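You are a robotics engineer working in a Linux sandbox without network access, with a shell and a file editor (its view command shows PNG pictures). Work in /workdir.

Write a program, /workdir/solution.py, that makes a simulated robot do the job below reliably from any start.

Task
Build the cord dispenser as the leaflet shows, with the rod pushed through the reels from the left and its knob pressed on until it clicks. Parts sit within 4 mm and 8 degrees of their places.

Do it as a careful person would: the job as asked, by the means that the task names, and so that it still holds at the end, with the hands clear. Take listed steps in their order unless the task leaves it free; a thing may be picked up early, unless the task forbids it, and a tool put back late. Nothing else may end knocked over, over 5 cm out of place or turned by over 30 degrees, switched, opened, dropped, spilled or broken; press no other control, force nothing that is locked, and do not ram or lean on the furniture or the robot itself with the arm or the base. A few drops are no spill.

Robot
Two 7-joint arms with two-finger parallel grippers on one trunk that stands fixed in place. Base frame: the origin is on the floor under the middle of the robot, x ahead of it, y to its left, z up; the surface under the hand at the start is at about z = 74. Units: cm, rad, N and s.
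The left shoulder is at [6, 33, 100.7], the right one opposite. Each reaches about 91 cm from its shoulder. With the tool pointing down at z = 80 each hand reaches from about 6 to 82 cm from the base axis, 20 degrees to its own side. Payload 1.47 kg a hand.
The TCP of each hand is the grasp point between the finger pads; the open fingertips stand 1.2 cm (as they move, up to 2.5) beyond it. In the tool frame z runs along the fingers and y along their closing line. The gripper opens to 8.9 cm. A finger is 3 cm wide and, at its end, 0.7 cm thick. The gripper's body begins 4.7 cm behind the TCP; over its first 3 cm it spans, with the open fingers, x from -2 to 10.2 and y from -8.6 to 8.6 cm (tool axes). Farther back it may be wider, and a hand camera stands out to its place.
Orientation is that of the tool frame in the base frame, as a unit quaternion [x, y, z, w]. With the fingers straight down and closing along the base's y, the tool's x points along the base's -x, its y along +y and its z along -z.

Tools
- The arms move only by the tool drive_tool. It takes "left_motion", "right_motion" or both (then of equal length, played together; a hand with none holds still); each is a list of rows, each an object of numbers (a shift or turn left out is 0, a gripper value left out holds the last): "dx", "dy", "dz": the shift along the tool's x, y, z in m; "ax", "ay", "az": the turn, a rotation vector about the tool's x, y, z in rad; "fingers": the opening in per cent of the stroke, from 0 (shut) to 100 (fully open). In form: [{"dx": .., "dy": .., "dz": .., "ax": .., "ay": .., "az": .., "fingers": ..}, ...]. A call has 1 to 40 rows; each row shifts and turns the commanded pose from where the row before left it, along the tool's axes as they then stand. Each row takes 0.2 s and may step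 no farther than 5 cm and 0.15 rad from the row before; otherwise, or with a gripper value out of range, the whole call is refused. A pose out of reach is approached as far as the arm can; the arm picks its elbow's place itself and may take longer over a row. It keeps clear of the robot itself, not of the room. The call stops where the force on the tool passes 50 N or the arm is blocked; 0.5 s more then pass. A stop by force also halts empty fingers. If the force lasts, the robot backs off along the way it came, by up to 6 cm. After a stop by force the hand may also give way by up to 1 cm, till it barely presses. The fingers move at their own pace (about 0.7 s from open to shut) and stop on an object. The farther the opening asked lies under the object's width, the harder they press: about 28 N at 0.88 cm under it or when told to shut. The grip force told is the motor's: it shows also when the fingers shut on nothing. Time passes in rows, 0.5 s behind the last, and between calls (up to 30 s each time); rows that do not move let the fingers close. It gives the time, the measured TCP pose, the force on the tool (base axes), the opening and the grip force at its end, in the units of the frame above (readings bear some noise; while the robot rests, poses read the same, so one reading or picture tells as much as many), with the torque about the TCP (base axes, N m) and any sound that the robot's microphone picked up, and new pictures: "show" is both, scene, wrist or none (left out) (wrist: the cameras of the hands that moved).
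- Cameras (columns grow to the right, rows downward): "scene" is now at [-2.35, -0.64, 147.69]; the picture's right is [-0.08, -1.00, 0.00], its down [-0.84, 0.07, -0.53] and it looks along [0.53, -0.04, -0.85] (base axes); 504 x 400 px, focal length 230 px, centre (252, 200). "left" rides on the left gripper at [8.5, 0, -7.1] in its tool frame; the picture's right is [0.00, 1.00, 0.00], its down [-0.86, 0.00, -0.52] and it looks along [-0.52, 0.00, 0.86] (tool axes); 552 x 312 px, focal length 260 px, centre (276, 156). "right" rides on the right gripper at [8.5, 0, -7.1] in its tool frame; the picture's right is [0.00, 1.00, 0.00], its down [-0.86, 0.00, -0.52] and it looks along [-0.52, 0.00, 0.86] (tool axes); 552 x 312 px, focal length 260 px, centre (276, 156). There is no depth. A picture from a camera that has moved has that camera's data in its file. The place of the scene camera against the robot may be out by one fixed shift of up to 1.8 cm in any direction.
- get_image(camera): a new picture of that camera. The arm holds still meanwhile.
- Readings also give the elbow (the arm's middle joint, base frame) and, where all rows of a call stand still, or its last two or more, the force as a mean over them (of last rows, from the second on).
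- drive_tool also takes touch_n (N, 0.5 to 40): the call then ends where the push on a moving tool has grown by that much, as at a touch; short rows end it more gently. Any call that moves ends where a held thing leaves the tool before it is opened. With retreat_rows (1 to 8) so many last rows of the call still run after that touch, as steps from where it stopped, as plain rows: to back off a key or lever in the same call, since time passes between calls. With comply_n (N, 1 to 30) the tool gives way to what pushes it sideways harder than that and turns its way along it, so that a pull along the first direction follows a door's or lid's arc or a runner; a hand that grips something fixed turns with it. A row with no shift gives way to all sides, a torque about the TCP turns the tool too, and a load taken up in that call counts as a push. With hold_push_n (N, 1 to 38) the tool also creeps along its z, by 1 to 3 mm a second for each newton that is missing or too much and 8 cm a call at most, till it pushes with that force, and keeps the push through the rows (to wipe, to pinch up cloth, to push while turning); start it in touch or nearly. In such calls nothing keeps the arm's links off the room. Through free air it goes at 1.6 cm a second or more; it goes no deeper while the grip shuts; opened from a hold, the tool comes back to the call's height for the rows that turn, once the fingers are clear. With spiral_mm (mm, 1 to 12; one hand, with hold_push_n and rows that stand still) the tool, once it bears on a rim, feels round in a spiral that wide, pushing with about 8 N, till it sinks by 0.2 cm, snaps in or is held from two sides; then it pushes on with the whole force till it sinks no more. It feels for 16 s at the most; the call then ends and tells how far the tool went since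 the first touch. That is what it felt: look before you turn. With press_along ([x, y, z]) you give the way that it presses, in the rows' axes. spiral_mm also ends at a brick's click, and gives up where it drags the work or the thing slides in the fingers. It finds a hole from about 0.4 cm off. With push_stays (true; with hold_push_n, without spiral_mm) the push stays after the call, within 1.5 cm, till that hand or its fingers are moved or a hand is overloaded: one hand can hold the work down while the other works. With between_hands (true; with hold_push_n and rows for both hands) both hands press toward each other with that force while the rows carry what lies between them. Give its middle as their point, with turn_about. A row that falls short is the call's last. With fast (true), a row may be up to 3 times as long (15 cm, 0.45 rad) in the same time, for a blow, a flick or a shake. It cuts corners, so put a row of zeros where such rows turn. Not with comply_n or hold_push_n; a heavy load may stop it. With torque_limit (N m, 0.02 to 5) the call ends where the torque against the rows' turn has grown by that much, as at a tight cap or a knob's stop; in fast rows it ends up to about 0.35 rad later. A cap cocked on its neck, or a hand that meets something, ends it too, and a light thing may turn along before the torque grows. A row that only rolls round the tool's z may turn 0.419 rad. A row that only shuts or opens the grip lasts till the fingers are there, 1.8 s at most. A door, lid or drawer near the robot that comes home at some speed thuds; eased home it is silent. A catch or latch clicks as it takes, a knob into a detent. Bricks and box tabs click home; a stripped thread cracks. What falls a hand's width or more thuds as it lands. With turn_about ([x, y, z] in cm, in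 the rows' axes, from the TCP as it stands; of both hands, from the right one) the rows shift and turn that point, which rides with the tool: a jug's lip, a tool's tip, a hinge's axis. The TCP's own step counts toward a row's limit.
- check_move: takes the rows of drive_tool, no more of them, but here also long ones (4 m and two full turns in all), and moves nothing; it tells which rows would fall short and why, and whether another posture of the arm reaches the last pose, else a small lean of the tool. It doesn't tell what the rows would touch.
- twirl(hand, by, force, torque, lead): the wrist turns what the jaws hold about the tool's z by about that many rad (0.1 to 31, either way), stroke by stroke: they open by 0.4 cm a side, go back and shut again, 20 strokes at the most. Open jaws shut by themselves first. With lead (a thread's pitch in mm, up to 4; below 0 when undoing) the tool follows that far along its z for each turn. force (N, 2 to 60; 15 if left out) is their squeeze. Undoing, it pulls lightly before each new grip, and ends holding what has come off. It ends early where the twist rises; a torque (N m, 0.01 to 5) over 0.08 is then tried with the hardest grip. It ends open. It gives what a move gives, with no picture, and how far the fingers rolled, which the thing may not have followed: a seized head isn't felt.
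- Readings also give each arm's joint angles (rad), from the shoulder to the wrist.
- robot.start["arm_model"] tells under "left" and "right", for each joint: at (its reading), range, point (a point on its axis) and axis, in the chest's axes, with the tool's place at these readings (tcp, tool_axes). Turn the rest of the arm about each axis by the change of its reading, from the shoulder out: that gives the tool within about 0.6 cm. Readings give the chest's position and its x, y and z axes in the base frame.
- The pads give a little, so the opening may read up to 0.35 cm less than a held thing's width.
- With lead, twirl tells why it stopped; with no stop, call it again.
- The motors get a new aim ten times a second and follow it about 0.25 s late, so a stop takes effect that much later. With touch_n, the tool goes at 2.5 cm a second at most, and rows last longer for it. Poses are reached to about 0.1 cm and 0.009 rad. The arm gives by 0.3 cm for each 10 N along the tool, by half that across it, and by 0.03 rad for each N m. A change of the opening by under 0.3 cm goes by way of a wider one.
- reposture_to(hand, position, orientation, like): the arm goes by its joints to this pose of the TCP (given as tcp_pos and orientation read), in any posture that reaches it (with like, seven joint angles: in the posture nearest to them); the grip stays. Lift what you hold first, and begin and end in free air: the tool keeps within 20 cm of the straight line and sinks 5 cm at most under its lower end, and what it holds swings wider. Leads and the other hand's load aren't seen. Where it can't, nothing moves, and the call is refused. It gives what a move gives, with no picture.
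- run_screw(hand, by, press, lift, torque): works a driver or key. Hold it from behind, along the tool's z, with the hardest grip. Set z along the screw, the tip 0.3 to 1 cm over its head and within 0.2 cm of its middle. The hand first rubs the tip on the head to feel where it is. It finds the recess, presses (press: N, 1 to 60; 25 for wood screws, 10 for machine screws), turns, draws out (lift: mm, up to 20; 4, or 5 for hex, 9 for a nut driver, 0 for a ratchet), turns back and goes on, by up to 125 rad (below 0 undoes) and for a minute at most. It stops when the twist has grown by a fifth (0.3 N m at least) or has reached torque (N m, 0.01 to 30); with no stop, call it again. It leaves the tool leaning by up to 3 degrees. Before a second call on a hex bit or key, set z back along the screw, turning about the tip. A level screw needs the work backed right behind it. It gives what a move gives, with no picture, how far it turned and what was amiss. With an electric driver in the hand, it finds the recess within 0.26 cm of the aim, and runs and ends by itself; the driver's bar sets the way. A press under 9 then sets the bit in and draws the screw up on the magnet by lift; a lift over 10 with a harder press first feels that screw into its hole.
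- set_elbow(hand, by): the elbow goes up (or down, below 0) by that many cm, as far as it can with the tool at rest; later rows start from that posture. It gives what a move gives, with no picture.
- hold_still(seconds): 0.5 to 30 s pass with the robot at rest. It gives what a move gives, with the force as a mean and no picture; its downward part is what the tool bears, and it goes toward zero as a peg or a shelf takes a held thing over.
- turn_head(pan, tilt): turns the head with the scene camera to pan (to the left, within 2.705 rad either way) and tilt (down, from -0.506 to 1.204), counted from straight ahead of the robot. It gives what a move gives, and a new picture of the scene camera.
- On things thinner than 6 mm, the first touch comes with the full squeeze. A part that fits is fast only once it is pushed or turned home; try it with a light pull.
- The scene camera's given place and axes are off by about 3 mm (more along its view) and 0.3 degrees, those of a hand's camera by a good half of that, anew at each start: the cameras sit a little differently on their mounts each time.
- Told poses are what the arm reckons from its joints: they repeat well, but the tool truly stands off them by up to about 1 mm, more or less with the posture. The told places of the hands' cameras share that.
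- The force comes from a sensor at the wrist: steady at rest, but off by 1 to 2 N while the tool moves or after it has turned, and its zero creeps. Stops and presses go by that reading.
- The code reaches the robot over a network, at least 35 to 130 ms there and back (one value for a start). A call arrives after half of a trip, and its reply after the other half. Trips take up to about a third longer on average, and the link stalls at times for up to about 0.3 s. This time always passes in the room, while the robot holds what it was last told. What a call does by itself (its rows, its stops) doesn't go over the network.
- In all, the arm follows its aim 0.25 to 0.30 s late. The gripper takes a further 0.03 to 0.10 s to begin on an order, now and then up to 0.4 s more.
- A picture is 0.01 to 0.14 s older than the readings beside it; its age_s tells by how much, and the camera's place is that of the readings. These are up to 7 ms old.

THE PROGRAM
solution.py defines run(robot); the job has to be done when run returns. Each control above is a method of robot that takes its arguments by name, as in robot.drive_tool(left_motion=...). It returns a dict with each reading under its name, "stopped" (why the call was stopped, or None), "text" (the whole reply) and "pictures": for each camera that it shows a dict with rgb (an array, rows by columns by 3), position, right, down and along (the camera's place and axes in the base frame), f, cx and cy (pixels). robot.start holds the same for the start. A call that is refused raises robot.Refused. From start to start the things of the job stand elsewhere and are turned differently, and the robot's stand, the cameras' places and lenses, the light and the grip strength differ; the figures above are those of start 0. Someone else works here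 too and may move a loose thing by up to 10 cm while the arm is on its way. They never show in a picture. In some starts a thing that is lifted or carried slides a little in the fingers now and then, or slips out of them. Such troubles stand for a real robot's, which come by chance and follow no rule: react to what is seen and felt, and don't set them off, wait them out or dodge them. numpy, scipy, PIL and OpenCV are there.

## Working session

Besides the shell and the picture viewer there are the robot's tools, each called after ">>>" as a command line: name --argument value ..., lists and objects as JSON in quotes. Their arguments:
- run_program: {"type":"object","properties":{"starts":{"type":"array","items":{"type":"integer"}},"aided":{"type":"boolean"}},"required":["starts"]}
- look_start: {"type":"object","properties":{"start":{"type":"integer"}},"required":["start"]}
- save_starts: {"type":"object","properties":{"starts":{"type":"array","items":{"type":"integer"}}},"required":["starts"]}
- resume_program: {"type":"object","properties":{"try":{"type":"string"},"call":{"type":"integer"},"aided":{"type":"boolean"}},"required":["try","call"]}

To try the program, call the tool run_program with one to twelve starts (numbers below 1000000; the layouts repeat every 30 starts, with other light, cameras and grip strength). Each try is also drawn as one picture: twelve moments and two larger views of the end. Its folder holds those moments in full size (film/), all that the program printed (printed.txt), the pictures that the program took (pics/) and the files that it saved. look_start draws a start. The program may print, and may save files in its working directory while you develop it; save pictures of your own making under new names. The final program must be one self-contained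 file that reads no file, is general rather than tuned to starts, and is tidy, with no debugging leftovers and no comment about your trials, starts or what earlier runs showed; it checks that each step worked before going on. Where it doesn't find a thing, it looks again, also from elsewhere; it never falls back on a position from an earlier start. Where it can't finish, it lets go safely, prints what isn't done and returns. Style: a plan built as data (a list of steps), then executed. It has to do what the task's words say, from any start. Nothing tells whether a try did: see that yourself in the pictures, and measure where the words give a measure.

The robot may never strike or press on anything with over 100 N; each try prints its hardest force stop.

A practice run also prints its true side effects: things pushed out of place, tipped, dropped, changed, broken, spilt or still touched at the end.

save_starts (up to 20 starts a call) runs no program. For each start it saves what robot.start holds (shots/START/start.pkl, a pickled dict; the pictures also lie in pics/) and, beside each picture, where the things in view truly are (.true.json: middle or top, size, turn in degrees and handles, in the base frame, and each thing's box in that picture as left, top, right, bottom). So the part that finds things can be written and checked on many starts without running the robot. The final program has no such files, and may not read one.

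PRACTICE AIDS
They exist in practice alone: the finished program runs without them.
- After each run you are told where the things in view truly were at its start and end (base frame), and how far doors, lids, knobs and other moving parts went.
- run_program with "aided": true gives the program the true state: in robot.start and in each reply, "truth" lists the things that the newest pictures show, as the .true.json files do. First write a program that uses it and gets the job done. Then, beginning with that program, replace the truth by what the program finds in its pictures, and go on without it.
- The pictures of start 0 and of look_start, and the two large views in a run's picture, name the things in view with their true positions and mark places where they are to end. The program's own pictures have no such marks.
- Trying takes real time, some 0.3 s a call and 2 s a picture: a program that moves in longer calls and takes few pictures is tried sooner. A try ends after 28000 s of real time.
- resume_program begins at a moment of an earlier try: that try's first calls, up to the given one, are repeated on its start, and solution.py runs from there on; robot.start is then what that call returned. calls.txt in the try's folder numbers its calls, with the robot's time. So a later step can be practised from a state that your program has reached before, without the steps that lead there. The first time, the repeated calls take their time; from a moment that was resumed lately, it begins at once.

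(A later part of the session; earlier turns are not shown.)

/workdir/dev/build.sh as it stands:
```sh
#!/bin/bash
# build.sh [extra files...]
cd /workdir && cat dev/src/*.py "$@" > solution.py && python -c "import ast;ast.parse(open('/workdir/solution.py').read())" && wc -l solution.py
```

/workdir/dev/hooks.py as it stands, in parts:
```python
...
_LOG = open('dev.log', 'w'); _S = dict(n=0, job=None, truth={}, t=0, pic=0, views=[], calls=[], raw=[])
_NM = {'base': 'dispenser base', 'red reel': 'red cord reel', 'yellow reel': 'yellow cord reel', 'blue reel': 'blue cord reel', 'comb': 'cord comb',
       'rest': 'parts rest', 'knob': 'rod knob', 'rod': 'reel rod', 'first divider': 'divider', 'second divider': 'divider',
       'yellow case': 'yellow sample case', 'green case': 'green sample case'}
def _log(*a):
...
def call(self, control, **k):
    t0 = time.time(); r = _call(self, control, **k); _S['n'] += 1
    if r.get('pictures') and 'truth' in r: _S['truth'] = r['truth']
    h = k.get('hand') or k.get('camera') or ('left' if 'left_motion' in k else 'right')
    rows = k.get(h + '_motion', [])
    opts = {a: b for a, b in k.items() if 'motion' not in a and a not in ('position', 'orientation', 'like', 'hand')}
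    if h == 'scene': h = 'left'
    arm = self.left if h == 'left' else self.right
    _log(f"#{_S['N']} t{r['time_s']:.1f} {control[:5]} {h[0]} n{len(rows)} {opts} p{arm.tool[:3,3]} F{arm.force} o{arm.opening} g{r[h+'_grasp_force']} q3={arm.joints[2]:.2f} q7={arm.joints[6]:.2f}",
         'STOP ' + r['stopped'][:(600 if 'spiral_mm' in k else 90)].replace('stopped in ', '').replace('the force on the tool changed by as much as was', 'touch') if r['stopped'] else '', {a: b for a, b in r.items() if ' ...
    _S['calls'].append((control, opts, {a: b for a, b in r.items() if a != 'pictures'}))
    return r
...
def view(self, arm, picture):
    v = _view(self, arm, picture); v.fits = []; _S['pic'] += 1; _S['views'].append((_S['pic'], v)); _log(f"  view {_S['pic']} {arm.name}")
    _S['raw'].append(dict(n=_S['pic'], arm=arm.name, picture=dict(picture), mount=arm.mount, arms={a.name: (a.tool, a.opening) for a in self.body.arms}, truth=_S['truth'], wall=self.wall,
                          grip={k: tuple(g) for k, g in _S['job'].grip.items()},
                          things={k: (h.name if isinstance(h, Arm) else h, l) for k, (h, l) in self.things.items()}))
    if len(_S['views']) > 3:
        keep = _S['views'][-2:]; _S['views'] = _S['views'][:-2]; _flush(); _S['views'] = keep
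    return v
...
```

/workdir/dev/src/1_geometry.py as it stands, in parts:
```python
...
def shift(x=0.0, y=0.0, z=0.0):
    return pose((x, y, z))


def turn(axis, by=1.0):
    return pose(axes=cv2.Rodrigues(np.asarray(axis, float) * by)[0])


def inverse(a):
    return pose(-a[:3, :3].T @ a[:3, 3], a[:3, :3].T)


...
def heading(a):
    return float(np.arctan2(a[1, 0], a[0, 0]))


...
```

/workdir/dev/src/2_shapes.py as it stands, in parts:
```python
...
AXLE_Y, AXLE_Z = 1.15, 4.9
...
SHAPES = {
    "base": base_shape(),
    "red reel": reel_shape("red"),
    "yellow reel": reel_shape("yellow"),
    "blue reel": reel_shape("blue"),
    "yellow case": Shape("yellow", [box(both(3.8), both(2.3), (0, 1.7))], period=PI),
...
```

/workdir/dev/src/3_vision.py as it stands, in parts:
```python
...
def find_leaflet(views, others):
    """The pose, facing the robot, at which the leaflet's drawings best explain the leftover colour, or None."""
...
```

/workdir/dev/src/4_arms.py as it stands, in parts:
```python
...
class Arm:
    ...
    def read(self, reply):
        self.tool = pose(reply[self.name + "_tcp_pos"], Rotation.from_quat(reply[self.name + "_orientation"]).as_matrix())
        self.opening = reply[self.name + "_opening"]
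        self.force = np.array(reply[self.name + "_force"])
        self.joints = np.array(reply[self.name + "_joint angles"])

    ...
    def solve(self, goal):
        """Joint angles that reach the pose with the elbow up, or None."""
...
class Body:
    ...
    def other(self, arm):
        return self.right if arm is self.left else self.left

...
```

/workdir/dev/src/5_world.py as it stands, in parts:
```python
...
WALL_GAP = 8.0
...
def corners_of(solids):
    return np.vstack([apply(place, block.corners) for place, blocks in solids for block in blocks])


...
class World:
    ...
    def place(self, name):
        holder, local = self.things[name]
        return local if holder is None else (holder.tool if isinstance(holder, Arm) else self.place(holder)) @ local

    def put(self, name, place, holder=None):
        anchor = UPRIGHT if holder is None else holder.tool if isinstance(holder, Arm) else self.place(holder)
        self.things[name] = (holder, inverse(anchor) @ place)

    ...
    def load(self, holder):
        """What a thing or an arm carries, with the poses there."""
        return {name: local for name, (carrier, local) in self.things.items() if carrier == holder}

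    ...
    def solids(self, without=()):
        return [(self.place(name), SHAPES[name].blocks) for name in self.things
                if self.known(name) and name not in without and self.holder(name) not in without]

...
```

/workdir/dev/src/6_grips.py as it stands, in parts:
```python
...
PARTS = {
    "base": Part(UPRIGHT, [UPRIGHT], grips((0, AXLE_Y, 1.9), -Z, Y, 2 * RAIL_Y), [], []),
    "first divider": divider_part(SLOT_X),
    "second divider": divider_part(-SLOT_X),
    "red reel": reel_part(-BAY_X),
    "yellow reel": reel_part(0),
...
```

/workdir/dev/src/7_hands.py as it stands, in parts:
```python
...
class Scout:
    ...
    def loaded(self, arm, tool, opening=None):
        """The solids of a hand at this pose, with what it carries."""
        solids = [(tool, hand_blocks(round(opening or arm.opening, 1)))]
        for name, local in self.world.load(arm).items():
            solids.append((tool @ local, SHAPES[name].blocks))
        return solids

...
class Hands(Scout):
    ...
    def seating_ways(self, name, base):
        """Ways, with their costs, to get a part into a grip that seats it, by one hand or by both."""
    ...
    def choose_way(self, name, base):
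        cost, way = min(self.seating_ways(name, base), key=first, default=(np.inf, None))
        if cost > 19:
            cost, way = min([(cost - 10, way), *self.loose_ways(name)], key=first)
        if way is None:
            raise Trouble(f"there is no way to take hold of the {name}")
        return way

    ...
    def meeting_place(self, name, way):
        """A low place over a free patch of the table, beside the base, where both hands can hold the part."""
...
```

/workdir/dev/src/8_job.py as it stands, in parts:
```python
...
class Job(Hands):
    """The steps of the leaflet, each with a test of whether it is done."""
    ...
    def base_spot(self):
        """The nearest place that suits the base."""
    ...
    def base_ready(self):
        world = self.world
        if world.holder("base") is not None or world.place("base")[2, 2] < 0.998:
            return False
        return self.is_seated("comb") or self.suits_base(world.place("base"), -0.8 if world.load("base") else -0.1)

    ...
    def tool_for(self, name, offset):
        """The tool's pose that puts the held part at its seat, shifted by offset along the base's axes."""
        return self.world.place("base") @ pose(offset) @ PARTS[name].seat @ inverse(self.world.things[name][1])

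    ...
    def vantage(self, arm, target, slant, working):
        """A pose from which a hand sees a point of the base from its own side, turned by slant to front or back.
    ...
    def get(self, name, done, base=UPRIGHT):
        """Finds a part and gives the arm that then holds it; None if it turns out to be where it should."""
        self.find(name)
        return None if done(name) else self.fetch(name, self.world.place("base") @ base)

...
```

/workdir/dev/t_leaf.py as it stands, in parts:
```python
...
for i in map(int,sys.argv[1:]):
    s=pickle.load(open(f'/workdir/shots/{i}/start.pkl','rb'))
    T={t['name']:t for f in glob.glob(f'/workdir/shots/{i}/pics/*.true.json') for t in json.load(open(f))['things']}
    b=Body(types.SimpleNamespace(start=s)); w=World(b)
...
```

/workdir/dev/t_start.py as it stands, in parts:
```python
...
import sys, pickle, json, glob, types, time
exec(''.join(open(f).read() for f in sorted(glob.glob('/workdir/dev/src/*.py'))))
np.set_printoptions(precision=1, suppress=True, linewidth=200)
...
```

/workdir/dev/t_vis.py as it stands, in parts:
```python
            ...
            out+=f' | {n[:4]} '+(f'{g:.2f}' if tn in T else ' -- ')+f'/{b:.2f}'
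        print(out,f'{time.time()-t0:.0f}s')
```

```bash
cd /workdir; export OMP_NUM_THREADS=1 OPENBLAS_NUM_THREADS=1
cat > dev/t_plan.py <<'E'
import pickle,glob,time,types,json,sys
exec(''.join(open(f).read() for f in sorted(glob.glob('/workdir/dev/src/*.py'))))
np.set_printoptions(precision=2,suppress=True,linewidth=170)
NM={'leaflet':'leaflet','base':'dispenser base','red reel':'red cord reel','yellow reel':'yellow cord reel','blue reel':'blue cord reel','yellow case':'yellow sample case','green case':'green sample case','comb':'cord comb','rest':'parts rest','knob':'rod knob'}
for i in map(int,sys.argv[1:]):
    s=pickle.load(open(f'/workdir/shots/{i}/start.pkl','rb')); t0=time.time()
    T={t['name']:t for f in glob.glob(f'/workdir/shots/{i}/pics/*.true.json') for t in json.load(open(f))['things']}
    j=Job(types.SimpleNamespace(start=s)); w=j.world
    for n,tn in NM.items():
        if tn in T: w.put(n,shift(*T[tn]['centre'][:2],74)@turn(Z,np.radians(T[tn]['yaw']))@SHAPES[n].stances[0])
    c=corners_of(w.solids(['leaflet'])); w.wall=max(w.wall,c[:,1].max()+WALL_GAP); w.front=min(w.front,c[:,0].min())
    if 'leaflet' not in T: w.put('leaflet',find_leaflet([w.view(a,s['pictures'][a.name]) for a in j.body.arms],w.solids()))
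    out=f'{i} wall {w.wall:.0f} front {w.front:.0f}'
    try:
        spot=w.place('base') if j.base_ready() else j.base_spot(); out+=f" base d{spot[:2,3]-w.place('base')[:2,3]} {np.degrees(heading(spot)):.0f}"
    except Trouble as e: print(out,e); continue
    for n in PARTS:
        if n=='base' and j.base_ready(): continue
        try:
            b=spot@shift(-8 if n=='rod' else 0)
            cost=min([c for c,_ in j.seating_ways(n,b)],default=99)
            way=j.choose_way(n,b); out+=f' | {n[:3]} {way.picker.name[0]}{way.fitter.name[0] if way.fitter else "LOOSE"}{cost:.0f}'
            if way.fitter and way.picker is not way.fitter: j.meeting_place(n,way)
            if n != 'base' and way.fitter:
                w.things[n] = (way.fitter, inverse(way.grip.tool)); far, near = {'rod': (-17.1*X+5*Z, -16.2*X), 'knob': (4*X+5*Z, 2.4*X)}.get(n, (7*Z, 4.9*Z) if 'reel' in n else (7*Z, 2.3*Z))
                working = [solid for o in (far, near, 0.4 * near) for solid in j.loaded(way.fitter, j.tool_for(n, o))]
                if any(way.fitter.solve(j.tool_for(n,o)) is None for o in (far,near)): out+=' UNREACH'
                wa = j.body.other(way.fitter); tg = (PARTS[n].seat[0, 3], AXLE_Y, 5); t = j.vantage(wa, tg, 1.1 if n in ('rod', 'knob') else 0.3, working)
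                out += ' vNONE' if t is None else ''
        except Trouble as e: out+=f' | {n[:5]} FAIL {str(e)[9:20]}'
        w.put(n,spot@PARTS[n].seat,None if n=='base' else 'base')
    print(out,f'{time.time()-t0:.0f}s',flush=True)
E
(python dev/t_plan.py $(seq 0 14) > /tmp/a0.txt 2>&1 & python dev/t_plan.py $(seq 15 29) > /tmp/a1.txt 2>&1; wait); cat /tmp/a0.txt /tmp/a1.txt; dev/build.sh dev/hooks.py
```

```text
0 wall 40 front 27 base d[0. 0.] -90 | bas rr3 | fir ll3 | sec ll2 | red rl5 | yel rl5 | blu rl6 | rod ll2 | kno rr2 | com rr2 13s
1 wall 42 front 31 base d[0. 0.] -90 | bas ll2 | fir ll2 | sec ll2 | red rl5 | yel rl6 | blu rl5 | rod ll2 | kno rr2 | com rr2 13s
2 wall 42 front 37 base d[0. 0.] -90 | bas ll2 | fir ll2 | sec ll2 | red rl5 | yel rl6 | blu rl6 | rod ll2 | kno rr3 | com rr2 12s
3 wall 38 front 29 base d[0. 0.] -92 | fir ll3 | sec ll3 | red rl5 | yel rl5 | blu rl6 | rod ll2 | kno rr2 | com ll2 12s
4 wall 41 front 31 base d[0. 0.] -95 | fir ll3 | sec ll2 | red rl5 | yel rl6 | blu rl5 | rod ll2 | kno rr2 | com ll2 7s
5 wall 39 front 30 base d[-4.  0.] -90 | bas rr2 | fir ll3 | sec ll2 | red rl5 | yel lr6 | blu rl6 | rod ll2 | kno rr2 | com rr2 12s
6 wall 52 front 27 base d[0. 0.] -90 | bas ll1 | fir ll2 | sec ll2 | red rl5 | yel rl6 | blu rl6 | rod ll2 | kno rr2 | com ll2 7s
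7 wall 43 front 34 base d[0. 0.] -90 | bas rr2 | fir ll3 | sec ll2 | red rl5 | yel rl5 | blu rl5 | rod ll2 | kno rr3 | com ll2 17s
8 wall 41 front 40 base d[-2.  0.] -90 | bas ll2 | fir ll2 | sec ll2 | red rl5 | yel rl6 | blu rl5 | rod ll2 | kno rr2 | com rr2 21s
9 wall 45 front 34 base d[0. 0.] -90 | bas ll2 | fir ll3 | sec ll2 | red rl6 | yel rl6 | blu rl6 | rod ll2 | kno rr2 | com ll2 11s
10 wall 44 front 24 base d[0. 0.] -90 | bas ll2 | fir ll3 | sec ll2 | red rl5 | yel rl6 | blu rl5 | rod ll2 | kno rr2 | com ll2 13s
11 wall 42 front 32 base d[0. 0.] -90 | bas rr2 | fir ll3 | sec ll2 | red rl5 | yel rl5 | blu rl6 | rod ll2 | kno rr2 | com rr2 12s
12 wall 38 front 23 base d[ 8. -2.] -101 | bas ll2 | fir ll3 | sec ll2 | red rl5 | yel rl5 | blu rl6 | rod ll2 | kno rr2 | com rr2 8s
13 wall 43 front 37 base d[0. 0.] -101 | bas rr2 | fir ll2 | sec ll2 | red rl5 | yel rl6 | blu rl5 | rod ll2 | kno rr3 | com ll2 17s
14 wall 45 front 24 base d[0. 0.] -88 | fir ll3 | sec ll2 | red lr7 | yel rl5 | blu rl5 | rod ll2 | kno rr2 | com ll2 12s
15 wall 45 front 40 base d[0. 0.] -84 | fir ll3 | sec ll2 | red rl5 | yel rl6 | blu rl5 | rod ll2 | kno rr2 | com ll2 18s
16 wall 45 front 24 base d[-2.  8.] -90 | bas rr2 | fir ll3 | sec ll2 | red rl5 | yel rl6 | blu rl5 | rod ll2 | kno rr2 | com rr2 12s
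17 wall 47 front 27 base d[6. 2.] -101 | bas ll2 | fir ll2 | sec ll2 | red rl5 | yel rl6 | blu rl6 | rod ll2 | kno rr2 | com ll2 8s
18 wall 48 front 29 base d[0. 0.] -103 | fir ll2 | sec ll2 | red rl5 | yel rl5 | blu rl6 | rod ll2 | kno rr3 | com ll2 7s
19 wall 38 front 23 base d[ 0. -2.] -90 | bas rr2 | fir ll3 | sec ll3 | red rl5 | yel rl6 | blu rl6 | rod ll2 | kno rr3 | com ll2 8s
20 wall 54 front 32 base d[0. 0.] -90 | bas ll2 | fir ll2 | sec ll2 | red rl5 | yel rl6 | blu rl6 | rod ll2 | kno rr3 | com ll2 8s
21 wall 42 front 40 base d[0. 0.] -102 | fir ll2 | sec ll2 | red rl5 | yel rl6 | blu rl6 | rod ll2 | kno rr3 | com rr2 22s
22 wall 41 front 29 base d[0. 0.] -94 | fir ll3 | sec ll2 | red rl5 | yel rl6 | blu rl6 | rod ll2 | kno rr2 | com ll1 10s
23 wall 43 front 32 base d[0. 0.] -90 | bas ll2 | fir ll3 | sec ll2 | red rl5 | yel rl7 | blu rl6 | rod ll2 | kno rr2 | com rr2 12s
24 wall 52 front 36 base d[0. 0.] -83 | fir ll2 | sec ll2 | red rl5 | yel rl5 | blu rl6 | rod ll2 | kno rr2 | com ll2 8s
25 wall 45 front 34 base d[0. 0.] -90 | bas rr2 | fir ll3 | sec ll2 | red rl5 | yel rl5 | blu rl6 | rod ll2 | kno rr2 | com ll2 12s
26 wall 39 front 22 base d[0. 2.] -90 | bas ll2 | fir ll3 | sec ll2 | red rl5 | yel rl6 | blu rl5 | rod ll2 | kno rr3 | com ll2 12s
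27 wall 49 front 26 base d[-2.  0.] -101 | bas rr2 | fir ll2 | sec ll2 | red rl5 | yel rl6 | blu rl5 | rod ll2 | kno rr2 | com ll2 8s
28 wall 43 front 25 base d[0. 0.] -90 | bas ll3 | fir ll3 | sec ll2 | red rl5 | yel rl5 | blu rl5 | rod ll2 | kno rr4 | com rr6 12s
29 wall 41 front 26 base d[0. 0.] -90 | fir ll3 | sec ll2 | red rl5 | yel rl6 | blu rl5 | rod ll2 | kno rr3 | com rr2 12s
2011 solution.py
```

>>> run_program --starts '[0,1,3]' --aided true

```text
start 0: the program ran to its end; ended at 927 s after 536 calls; force stops 0; side effects: none; picture: runs/020_start0/film.png
truly, at the start (base frame, cm): dispenser base middle [53.6, -3.4, 77.1], turned 90.0 degrees; divider middle [42.1, 25.4, 76.6], turned -93.0 degrees; divider middle [41.7, 18.4, 76.6], turned -93.0 degrees; red cord reel middle [34.4, -35.7, 75.5], turned -68.0 degrees; yellow cord reel middle [44.5, -20.8, 75.5], turned -84.0 degrees; blue cord reel middle [37.7, -11.2, 75.5], turned -90.0 degrees; reel rod middle [48.0, 22.7, 76.7], turned -3.0 degrees; cord comb middle [30.4, 0.9, 75.5], turned 109.0 degrees; rod knob middle [55.9, -22.0, 75.1], turned -111.0 degrees; parts rest middle [44.2, 21.8, 75.4], turned -93.0 degrees; yellow sample case middle [45.0, -42.5, 74.8], turned -6.0 degrees; green sample case middle [57.0, -49.5, 74.8], turned 5.0 degrees; leaflet middle [78.2, 2.7, 87.3], turned -84.0 degrees
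truly, at the end (base frame, cm): dispenser base middle [54.1, -5.5, 77.1], turned -93.0 degrees; divider middle [55.4, -3.5, 77.5], turned -93.0 degrees; divider middle [55.1, -7.7, 77.5], turned -93.0 degrees; red cord reel middle [55.4, -1.2, 79.1], turned -35.0 degrees; yellow cord reel middle [55.1, -5.4, 79.6], turned -157.0 degrees; blue cord reel middle [54.8, -9.4, 80.2], turned -157.0 degrees; reel rod middle [55.2, -3.3, 79.5], turned -40.0 degrees; cord comb middle [30.4, 0.9, 75.5], turned 109.0 degrees; rod knob middle [54.0, -21.0, 75.1], turned -3.0 degrees; parts rest middle [44.1, 21.8, 75.4], turned -93.0 degrees; yellow sample case middle [45.0, -42.5, 74.8], turned -6.0 degrees; brown mailer left inner wall middle [43.7, -53.6, 74.1], turned to 0.0 degrees (shut 90.0, open 0.0); brown mailer left wall top middle [43.7, -57.0, 74.1], turned to 0.0 degrees (shut 90.0, open 0.0); green sample case middle [57.0, -49.5, 74.8], turned 5.0 degrees; brown mailer left outer wall middle [43.7, -60.5, 74.1], turned to -0.0 degrees (shut 90.0, open 0.0); brown mailer left front ear middle [35.3, -61.6, 74.1], turned to -0.0 degrees (shut 90.0, open 0.0)
truly, parts that move: brown mailer left inner wall turns from 90 (shut) to 0 (open) degrees: 0 at the start, 0 to 0 on the way, 0 at the end; brown mailer left wall top turns from 90 (shut) to 0 (open) degrees: 0 at the start, 0 to 0 on the way, 0 at the end; brown mailer left outer wall turns from 90 (shut) to 0 (open) degrees: -0 at the start, -0 to -0 on the way, -0 at the end; brown mailer left front ear turns from 90 (shut) to 0 (open) degrees: -0 at the start, -0 to -0 on the way, -0 at the end; brown mailer left back ear turns from 90 (shut) to 0 (open) degrees: 0 at the start, 0 to 0 on the way, 0 at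 the end
Trouble on the way to 'rod pushed through the reels': the base is not where it was.
Trouble on the way to 'knob on the rod': the base is not where it was.
Trouble on the way to 'knob on the rod': the base is not where it was.
Trouble on the way to 'knob on the rod': the base is not where it was.
Trouble on the way to 'knob on the rod': the robot refused reposture_to: it found no way there; nothing moved.
Trouble on the way to 'knob on the rod': the left hand met something on its way.
Trouble on the way to 'knob on the rod': the left hand met something on its way.
Trouble on the way to 'knob on the rod': the knob is not between the fingers.
Trouble on the way to 'knob on the rod': the left hand met something on its way.
Trouble on the way to 'knob on the rod': the left hand met something on its way.
Not done: knob on the rod; knob pressed on until it clicks; comb on its pins
calls 536 views 155 real 1470 cpu 126

start 1: the program ran to its end; ended at 530 s after 301 calls; force stops 0; side effects: none; picture: runs/020_start1/film.png
truly, at the start (base frame, cm): dispenser base middle [52.8, 0.4, 77.1], turned -48.0 degrees; divider middle [44.9, 29.1, 76.6], turned -129.0 degrees; divider middle [40.5, 23.6, 76.6], turned -129.0 degrees; red cord reel middle [37.9, -18.6, 75.5], turned 32.0 degrees; yellow cord reel middle [62.8, -17.0, 75.5], turned -77.0 degrees; blue cord reel middle [53.4, -18.5, 75.5], turned 63.0 degrees; reel rod middle [48.1, 23.5, 76.7], turned -39.0 degrees; cord comb middle [32.7, -1.7, 75.5], turned -79.0 degrees; rod knob middle [63.6, -24.4, 75.1], turned 42.0 degrees; parts rest middle [44.5, 24.9, 75.4], turned -129.0 degrees; yellow sample case middle [50.0, -42.5, 74.8], turned -6.0 degrees
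truly, at the end (base frame, cm): dispenser base middle [52.8, 0.7, 77.1], turned -90.0 degrees; divider middle [53.9, 2.8, 77.4], turned -90.0 degrees; divider middle [53.9, -1.5, 77.4], turned -90.0 degrees; red cord reel middle [53.9, 4.7, 78.7], turned 0.0 degrees; yellow cord reel middle [54.0, 0.4, 78.7], turned -180.0 degrees; blue cord reel middle [54.0, -3.8, 78.7], turned 0.0 degrees; reel rod middle [54.0, 1.0, 78.9], turned 0.0 degrees; cord comb middle [48.6, 0.7, 77.1], turned -90.0 degrees; rod knob middle [54.0, -7.5, 78.9], turned 0.0 degrees; parts rest middle [44.4, 25.0, 75.4], turned -129.0 degrees; yellow sample case middle [50.0, -42.5, 74.8], turned -6.0 degrees; brown mailer left inner wall middle [48.7, -53.6, 74.1], turned to 0.0 degrees (shut 90.0, open 0.0); brown mailer left wall top middle [48.7, -57.0, 74.1], turned to 0.0 degrees (shut 90.0, open 0.0); brown mailer left front ear middle [40.3, -61.6, 74.1], turned to -0.0 degrees (shut 90.0, open 0.0); green sample case middle [62.0, -49.5, 74.8], turned 5.0 degrees; brown mailer left outer wall middle [48.7, -60.5, 74.1], turned to -0.0 degrees (shut 90.0, open 0.0)
truly, parts that move: brown mailer left inner wall turns from 90 (shut) to 0 (open) degrees: 0 at the start, 0 to 0 on the way, 0 at the end; brown mailer left wall top turns from 90 (shut) to 0 (open) degrees: 0 at the start, 0 to 0 on the way, 0 at the end; brown mailer left outer wall turns from 90 (shut) to 0 (open) degrees: -0 at the start, -0 to -0 on the way, -0 at the end; brown mailer left front ear turns from 90 (shut) to 0 (open) degrees: -0 at the start, -0 to -0 on the way, -0 at the end; brown mailer left back ear turns from 90 (shut) to 0 (open) degrees: 0 at the start, 0 to 0 on the way, 0 at the end
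Trouble on the way to 'first divider in its slot': the part slipped out of the right hand.
Trouble on the way to 'first divider in its slot': the hands are in each other's way.
calls 301 views 95 real 829 cpu 54

start 3: the program ran to its end; ended at 1001 s after 528 calls; force stops 0; side effects: none; picture: runs/020_start3/film.png
truly, at the start (base frame, cm): dispenser base middle [44.2, -3.2, 77.1], turned -92.0 degrees; divider middle [39.1, 23.6, 76.6], turned -88.0 degrees; divider middle [39.3, 16.6, 76.6], turned -88.0 degrees; red cord reel middle [39.4, -28.5, 75.5], turned 61.0 degrees; yellow cord reel middle [57.9, -18.4, 75.5], turned 24.0 degrees; blue cord reel middle [36.1, -18.0, 75.5], turned 56.0 degrees; reel rod middle [45.1, 21.4, 76.7], turned 2.0 degrees; cord comb middle [30.6, 20.3, 75.5], turned -95.0 degrees; rod knob middle [50.1, -20.1, 75.1], turned -11.0 degrees; parts rest middle [41.4, 20.1, 75.4], turned -88.0 degrees; yellow sample case middle [45.0, -37.5, 74.8], turned -6.0 degrees; leaflet middle [75.9, 6.9, 87.3], turned -87.0 degrees; green sample case middle [57.0, -44.5, 74.8], turned 5.0 degrees; brown mailer left inner wall middle [43.7, -48.6, 74.1], turned to 0.0 degrees (shut 90.0, open 0.0); brown mailer left wall top middle [43.7, -52.0, 74.1], turned to 0.0 degrees (shut 90.0, open 0.0)
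truly, at the end (base frame, cm): dispenser base middle [44.5, -5.7, 77.1], turned -95.0 degrees; divider middle [45.8, -3.7, 77.4], turned -95.0 degrees; divider middle [45.5, -7.9, 77.4], turned -95.0 degrees; red cord reel middle [46.0, -1.5, 78.6], turned -160.0 degrees; yellow cord reel middle [45.7, -5.6, 78.5], turned -5.0 degrees; blue cord reel middle [45.3, -9.9, 78.6], turned -5.0 degrees; reel rod middle [45.9, -2.9, 78.7], turned -2.0 degrees; cord comb middle [30.6, 20.3, 75.5], turned -95.0 degrees; rod knob middle [44.0, -21.1, 75.1], turned 174.0 degrees; parts rest middle [41.4, 20.1, 75.4], turned -88.0 degrees; yellow sample case middle [45.0, -37.5, 74.8], turned -6.0 degrees; brown mailer left inner wall middle [43.7, -48.6, 74.1], turned to 0.0 degrees (shut 90.0, open 0.0); brown mailer left wall top middle [43.7, -52.0, 74.1], turned to 0.0 degrees (shut 90.0, open 0.0); green sample case middle [57.0, -44.5, 74.8], turned 5.0 degrees; brown mailer left front ear middle [35.3, -56.6, 74.1], turned to -0.0 degrees (shut 90.0, open 0.0); brown mailer left outer wall middle [43.7, -55.5, 74.1], turned to -0.0 degrees (shut 90.0, open 0.0)
truly, parts that move: brown mailer left inner wall turns from 90 (shut) to 0 (open) degrees: 0 at the start, 0 to 0 on the way, 0 at the end; brown mailer left wall top turns from 90 (shut) to 0 (open) degrees: 0 at the start, 0 to 0 on the way, 0 at the end; brown mailer left outer wall turns from 90 (shut) to 0 (open) degrees: -0 at the start, -0 to -0 on the way, -0 at the end; brown mailer left front ear turns from 90 (shut) to 0 (open) degrees: -0 at the start, -0 to -0 on the way, -0 at the end; brown mailer left back ear turns from 90 (shut) to 0 (open) degrees: 0 at the start, 0 to 0 on the way, 0 at the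 end
Trouble on the way to 'rod pushed through the reels': the base is not where it was.
Trouble on the way to 'knob on the rod': the left hand met something on its way.
Trouble on the way to 'knob on the rod': the left hand met something on its way.
Trouble on the way to 'knob on the rod': the left hand met something on its way.
Trouble on the way to 'knob on the rod': the robot refused reposture_to: it found no way there; nothing moved.
Trouble on the way to 'knob on the rod': the left hand met something on its way.
Trouble on the way to 'knob on the rod': the left hand met something on its way.
Trouble on the way to 'knob on the rod': the left hand met something on its way.
Trouble on the way to 'knob on the rod': the part slipped out of the right hand.
Trouble on the way to 'knob on the rod': the left hand met something on its way.
Not done: knob on the rod; knob pressed on until it clicks; comb on its pins
calls 528 views 144 real 1569 cpu 89
```

```bash
cd /workdir; cat dev/show.sh; dev/show.sh 020_start3 'step 7' 130
```

```text
#!/bin/bash
# show.sh RUN [from-regex] [lines]: the dev log without routine lines
f=$(ls -d /workdir/runs/$1*|head -1)/dev.log
sed -n "/${2:-===}/,\$p" $f | grep -v "^  view\|^> \(fetch\|choose\|watch\|let_go\|line_up\|check_seated\)\|case\|fit rest\|fit base" | sed 's/ q3=.* q7=[-0-9.]*//; s/drive //; s/  */ /g; s/\[ /[/g; s/ \]/]/g' | awk '/^#/ && !/touch|STOP|heard|hold_|repos/ {next} {print}' | cut -c1-${W:-190} | head -${3:-60}
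=== step 7 rod started from the left (after call 173)
 way left->left z[-0. 0. -1.] w1.0 o3.2 cpu 0.2
> pick rod
 fit rod 0.77 moved [0.02 0.05 -0.01] rot [-0.07 -0. -0.01] err[-0.05 -0.01 -0.05]
#178 t284.3 l n13 {'touch_n': 5} p[45.06 22.02 78.46] F[0. 0.2 0.1] o3.16 g0.0 
 fit rod 0.85 moved [0.05 -0.03 -0.02] rot [-0.14 -0. -0.09] err[-0.01 -0.04 -0.06]
 held2 rod [0.81] first 0.81 n1 moved [0.02 0.01 -0.05] nominal+ [0.02 0.01 -0.05] rot [0. -0.95 0.] err[-0.09 -0.05 -0.04]
 offset rod [-16.92 -0.02 4.77] rot [0.31 -1.24 -0.36]
#189 t303.8 l n11 {'touch_n': 5} p[46.05 14.88 80.9] F[0.2 0.1 0.] o0.97 g24.6 
#190 t305.1 l n3 {'touch_n': 5} p[45.96 13.96 80.85] F[0. 0.4 -0.4] o0.97 g25.0 
 held2 rod [0.61] first 0.61 n1 moved [0.02 -0.01 0.11] nominal+ [0.03 -0. 0.06] rot [-0. 0.39 0.1] err[-0.05 0.03 -0.18]
 offset rod [-16.17 -0.02 -0.02] rot [0.1 1.03 0.14]
#193 t306.4 l n2 {'touch_n': 5} p[46.05 14. 80.94] F[-0.1 -0.3 -0.5] o0.97 g25.2 
 held2 rod [0.62] first 0.62 n1 moved [-0. -0. -0.04] nominal+ [0.03 -0. 0.02] rot [0. 0.21 0.1] err[-0.06 0.03 -0.14]
 offset rod [-16.18 0.08 -0.03] rot [0.08 -0.14 0.09]
#197 t309.8 l n8 {'touch_n': 10} p[45.92 11.31 80.87] F[-0.3 0.7 -2.7] o0.97 g25.6 {} 
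 held2 rod [0.61] first 0.61 n1 moved [0.02 -0.01 0.04] nominal+ [0.05 -0.01 0.06] rot [0. 1.24 0.17] err[-0.1 -0.03 -0.15]
 offset rod [-13.59 -0.48 0.05] rot [0.02 1.28 1.08]
#200 t313.8 l n15 {'touch_n': 10} p[46.05 5.9 80.92] F[0.3 -0.6 -3.6] o0.97 g25.1 {} 
 held2 rod [0.64] first 0.64 n1 moved [-0.03 -0.03 0.03] nominal+ [0.02 -0.04 0.09] rot [0. 0.46 0.27] err[-0.11 -0.01 -0.22]
 offset rod [-8.53 -0.21 -0.18] rot [0.16 -0.95 0.77]
=== step 8 rod pushed through the reels (after call 204)
> review rod
 fit rod 0.58 moved [0.1 -0.01 0.21] rot [4.36 -0.19 -0.36] err[-0.06 -0.06 -0.48]
 fit rod 0.0 moved [-0. -0.15 -0.09] rot [-1.09 0.05 0.3] err[-0.42 -8.74 -0.14]
#209 t323.5 l n11 {'touch_n': 5} p[46.47 13.88 80.63] F[0.1 0.1 -0.2] o4.43 g0.2 
 offset rod [-8.5 -0.07 -0.] rot [-0.12 3.46 0.73]
 held2 rod [0.58] first 0.58 n91 moved [-0.05 -0.04 -0.25] nominal+ [-0.05 -0.04 -0.25] rot [0. -2.02 0.28] err[-0.02 -0.17 -0.28]
 offset rod [-8.16 -0.27 -0.11] rot [-0.16 1.45 0.6]
#213 t330.3 l n13 {'touch_n': 10} p[46.52 9.18 80.62] F[-0.7 0.9 -0.1] o2.13 g24.8 {} 
 held2 rod [0.6] first 0.60 n1 moved [-0.08 0.02 0.12] nominal+ [-0.14 -0.01 -0.13] rot [-0. -1.57 0.04] err[0.05 -0.28 -0.09]
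 offset rod [-3.36 -0.19 -0.1] rot [-0.05 0.39 0.92]
#216 t334.1 l n10 {'touch_n': 10} p[46.54 5.68 80.67] F[-0.7 -0.6 -0.1] o2.13 g24.9 {} 
> review rod
!!! the base is not where it was
> recover
=== step 1 base standing with its pins toward the robot (after call 220)
 search base 0.61 at [44.62 -5.67 73.98] err[0.12 0.03 0.06]
=== step 9 knob on the rod (after call 225)
 way right->right z[-0.41 -0.11 -0.91] w2.2 o4.4 cpu 0.2
> pick knob
#227 t357.4 repos r n0 {} p[53.83 -19.21 86.3] F[0.3 0.4 -0.4] o4.4 g0.1 
 fit knob 0.89 moved [-0.31 0.06 -0.09] rot [-0.01 0.01 0.] err[-0.1 -0.06 -0.09]
#231 t362.9 r n14 {'touch_n': 5} p[50.27 -20.06 77.24] F[0.2 -0.1 -0.2] o4.4 g0.1 
 fit knob 0.86 moved [-0.06 0. 0.04] rot [0. 0. -0.] err[-0.17 -0.06 -0.05]
#239 t383.8 repos l n0 {} p[37.44 -8.07 89.8] F[-1. -0.8 1.3] o8.83 g0.1 
 held2 knob [0.84] first 0.83 n91 moved [0.08 -0.02 -0.18] nominal+ [0.08 -0.02 -0.18] rot [0.38 1.04 -0.2] err[0.07 0.02 -0.06]
 offset knob [4.17 -0.16 5.24] rot [0.28 0.77 0.68]
#243 t389.9 r n12 {'touch_n': 5} p[44.58 -19.9 79.08] F[-0.1 0.2 -0.1] o2.16 g24.9 
#244 t391.5 r n5 {'touch_n': 5} p[44.65 -18.3 79.1] F[0.2 -0.1 -0.1] o2.16 g25.0 
 held2 knob [0.78] first 0.78 n1 moved [-0.06 0.01 0.08] nominal+ [0.02 -0.01 -0.1] rot [0.34 0.94 -0.17] err[0.04 0. -0.04]
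 offset knob [2.4 0.03 -0.03] rot [-0.24 -0.22 0.01]
#250 t406.4 l n11 {'touch_n': 5} p[46.86 6.19 82.] F[0.1 0.5 2.6] o0.0 g19.3 STOP row 9 (left hand): touch asked; the c 
!!! the left hand met something on its way
> recover
=== step 9 knob on the rod (after call 254)
 held2 knob [0.78] first 0.78 n1 moved [0.01 -0.01 -0.01] nominal+ [0.03 -0.01 -0.11] rot [0.54 0.74 -0.26] err[0.05 0.08 -0.03]
 offset knob [3.98 -0.03 5.09] rot [-0.39 -0.46 0.23]
#261 t427.1 r n12 {'touch_n': 5} p[44.48 -19.86 79.19] F[0. 0.4 0.] o2.16 g25.0 
#262 t428.7 r n5 {'touch_n': 5} p[44.64 -18.31 79.12] F[0. -0.1 0.2] o2.16 g25.2 
 held2 knob [0.77] first 0.77 n1 moved [-0.01 0.01 0.01] nominal+ [0.03 -0.01 -0.11] rot [0.28 1.61 -0.14] err[0.04 0.09 -0.11]
 offset knob [2.44 0.02 0.04] rot [-0.11 0.55 -0.6]
#268 t444.0 l n12 {'touch_n': 5} p[46.76 6.28 81.91] F[-0.6 1.8 2.9] o0.0 g18.9 STOP row 9 (left hand): touch asked; the c 
!!! the left hand met something on its way
> recover
=== step 9 knob on the rod (after call 272)
 held2 knob [0.78] first 0.78 n1 moved [0.01 -0.01 -0.02] nominal+ [0.04 -0.02 -0.13] rot [0.42 0.71 -0.2] err[0.06 0. -0.1]
 offset knob [4.01 -0.02 5.01] rot [0.07 -1.46 0.09]
#279 t464.6 r n12 {'touch_n': 5} p[44.51 -19.95 79.1] F[0. 0. -0.1] o2.16 g24.9 
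#280 t466.2 r n5 {'touch_n': 5} p[44.68 -18.37 79.11] F[-0.1 -0.1 0.] o2.16 g25.3 
 held2 knob [0.79] first 0.79 n1 moved [-0.01 0.01 0.02] nominal+ [0.03 -0.01 -0.11] rot [0.49 1.46 -0.23] err[-0.02 0.02 -0.11]
 offset knob [2.47 0.07 0.03] rot [-0.19 0.51 -0.25]
#286 t481.2 l n11 {'touch_n': 5} p[46.76 6.2 81.9] F[-0.6 -0.2 2.5] o0.0 g18.9 STOP row 9 (left hand): touch asked; the c 
!!! the left hand met something on its way
> recover
> put_down knob
#293 t490.6 r n13 {'touch_n': 3} p[43.76 -23.16 76.5] F[0. -0.3 0.6] o2.13 g25.3 STOP row 12 (right hand): touch asked; the 
=== step 9 knob on the rod (after call 296)
#298 t501.4 repos r n0 {} p[40.34 -27.02 101.] F[-0.6 0.7 0.7] o8.88 g0.0 
> hunt knob
 locate knob 0.84 at [43.95 -23.07 74.88] up [-0.03 0. 1.] err[0.05 -0.07 -0.22] cpu 1.7
#310 t529.5 repos r n0 {} p[45.52 -29.47 87.36] F[0.3 0.5 0.1] o8.88 g0.2 
 locate knob 0.83 at [43.89 -23.01 75.] up [-0.04 0.02 1.] err[-0.01 -0.01 -0.1] cpu 1.3
 way right->None z[-0.35 0.17 -0.92] w2.2 o4.4 cpu 6.0
> pick knob
 fit comb 0.45 moved [0.49 -0.94 -0.] rot [-0. 0.03 -1.37] err[-0.17 -1.72 -0.]
 search comb 0.53 at [30.48 19.36 74.] err[-0.12 -0.94 0.]
 fit knob 0.75 moved [-0.1 0.08 -0.01] rot [0.02 0.02 0.] err[-0.11 0.07 -0.11]
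#317 t548.8 r n13 {'touch_n': 5} p[44.52 -23.3 77.03] F[0. 0. -0.1] o4.4 g0.2 
 fit knob 0.7 moved [-0.07 0.03 0.04] rot [0.05 -0.03 0.01] err[-0.18 0.1 -0.07]
> put_down knob
!!! the robot refused reposture_to: it found no way there; nothing moved
> recover
=== step 9 knob on the rod (after call 323)
> put_down knob
#325 t560.1 repos r n0 {} p[45.58 -24.93 80.15] F[-0.5 -0.8 0.] o2.05 g24.8 
#327 t564.2 r n13 {'touch_n': 3} p[45.61 -24.95 77.15] F[-0.1 -0.1 0.4] o2.05 g24.5 STOP row 12 (right hand): touch asked; the 
#332 t572.9 repos r n0 {} p[43.34 -29.99 100.96] F[0.1 0.2 -0.2] o8.88 g0.1 
> hunt knob
 locate knob 0.71 at [46.9 -25.44 74.93] up [-1. 0. 0.02] err[0. 0.06 -0.17] cpu 1.6
#340 t601.6 repos r n0 {} p[46.09 -29.19 87.71] F[-0.7 0.3 -0.3] o8.88 g0.0 
 locate knob 0.73 at [46.95 -25.42 75.03] up [-1. 0. 0.01] err[0.05 0.08 -0.07] cpu 1.3
 way right->right z[-0. -0.01 -1.] w2.2 o4.4 cpu 0.0
> pick knob
 fit knob 0.69 moved [-0.06 -0.06 -0.06] rot [-0.01 0.01 -0.85] err[0. 0.01 -0.07]
#350 t620.7 r n13 {'touch_n': 5} p[47.67 -24.75 76.62] F[0. 0.3 -0.3] o4.4 g0.2 
 fit knob 0.67 moved [-0.02 -0.02 -0.05] rot [0.04 -0.05 0.56] err[-0.03 -0.01 -0.12]
#358 t642.5 repos l n0 {} p[35.69 -6.78 91.63] F[-0.5 -1.2 1.2] o8.88 g0.1 
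 held2 knob [0.79] first 0.79 n91 moved [-0.06 0.01 0.09] nominal+ [-0.06 0.01 0.09] rot [0.04 1.83 -0.4] err[0.02 0.02 -0.03]
 offset knob [3.9 -0.07 4.86] rot [0.15 -1.85 0.71]
#362 t649.1 r n11 {'touch_n': 5} p[44.68 -18.85 80.44] F[0.1 0.1 -0.2] o2.13 g24.5 
#363 t650.8 r n5 {'touch_n': 5} p[44.86 -17.3 80.48] F[0.3 -0.4 0.] o2.13 g24.7 
 held2 knob [0.7] first 0.70 n1 moved [0.03 0. -0.02] nominal+ [-0.03 0.01 0.06] rot [-0.01 1.75 -0.44] err[0.06 0.09 -0.03]
 offset knob [2.41 0.06 0.01] rot [0.09 0.21 -0.15]
#369 t666.4 l n11 {'touch_n': 5} p[46.83 6.1 81.95] F[0. -0.5 2.4] o0.0 g18.9 STOP row 9 (left hand): touch asked; the c 
!!! the left hand met something on its way
> recover
=== step 9 knob on the rod (after call 373)
 held2 knob [0.85] first 0.85 n1 moved [-0.02 0.01 0.03] nominal+ [-0.05 0.01 0.09] rot [-0.01 2.24 -0.7] err[-0.01 0.11 -0.02]
 offset knob [4.01 0.06 5.03] rot [0.1 -0.27 0.13]
#380 t687.7 r n11 {'touch_n': 5} p[44.76 -18.92 80.42] F[0. 0.1 0.] o2.13 g25.3 
#381 t689.3 r n5 {'touch_n': 5} p[44.79 -17.31 80.47] F[-0.2 0.1 0.1] o2.13 g25.3 
 held2 knob [0.67] first 0.67 n1 moved [-0.01 -0.01 -0.] nominal+ [-0.06 0. 0.09] rot [-0.01 1.6 -0.29] err[0. 0.12 -0.05]
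 offset knob [2.41 0.06 0.01] rot [0.09 0.84 -0.77]
#384 t690.8 r n2 {'touch_n': 5} p[44.8 -17.32 80.47] F[0.3 -0.1 -0.3] o2.13 g25.6 
 held2 knob [0.69] first 0.69 n1 moved [-0. 0. 0.01] nominal+ [-0.06 0.01 0.09] rot [-0. 1.72 -0.34] err[0. 0.1 -0.07]
 offset knob [2.43 0.05 -0.01] rot [0.12 0.22 -0.33]
#390 t706.4 l n11 {'touch_n': 5} p[46.78 6.15 81.99] F[0.5 -0.1 2.4] o0.0 g18.3 STOP row 9 (left hand): touch asked; the c 
!!! the left hand met something on its way
> recover
```

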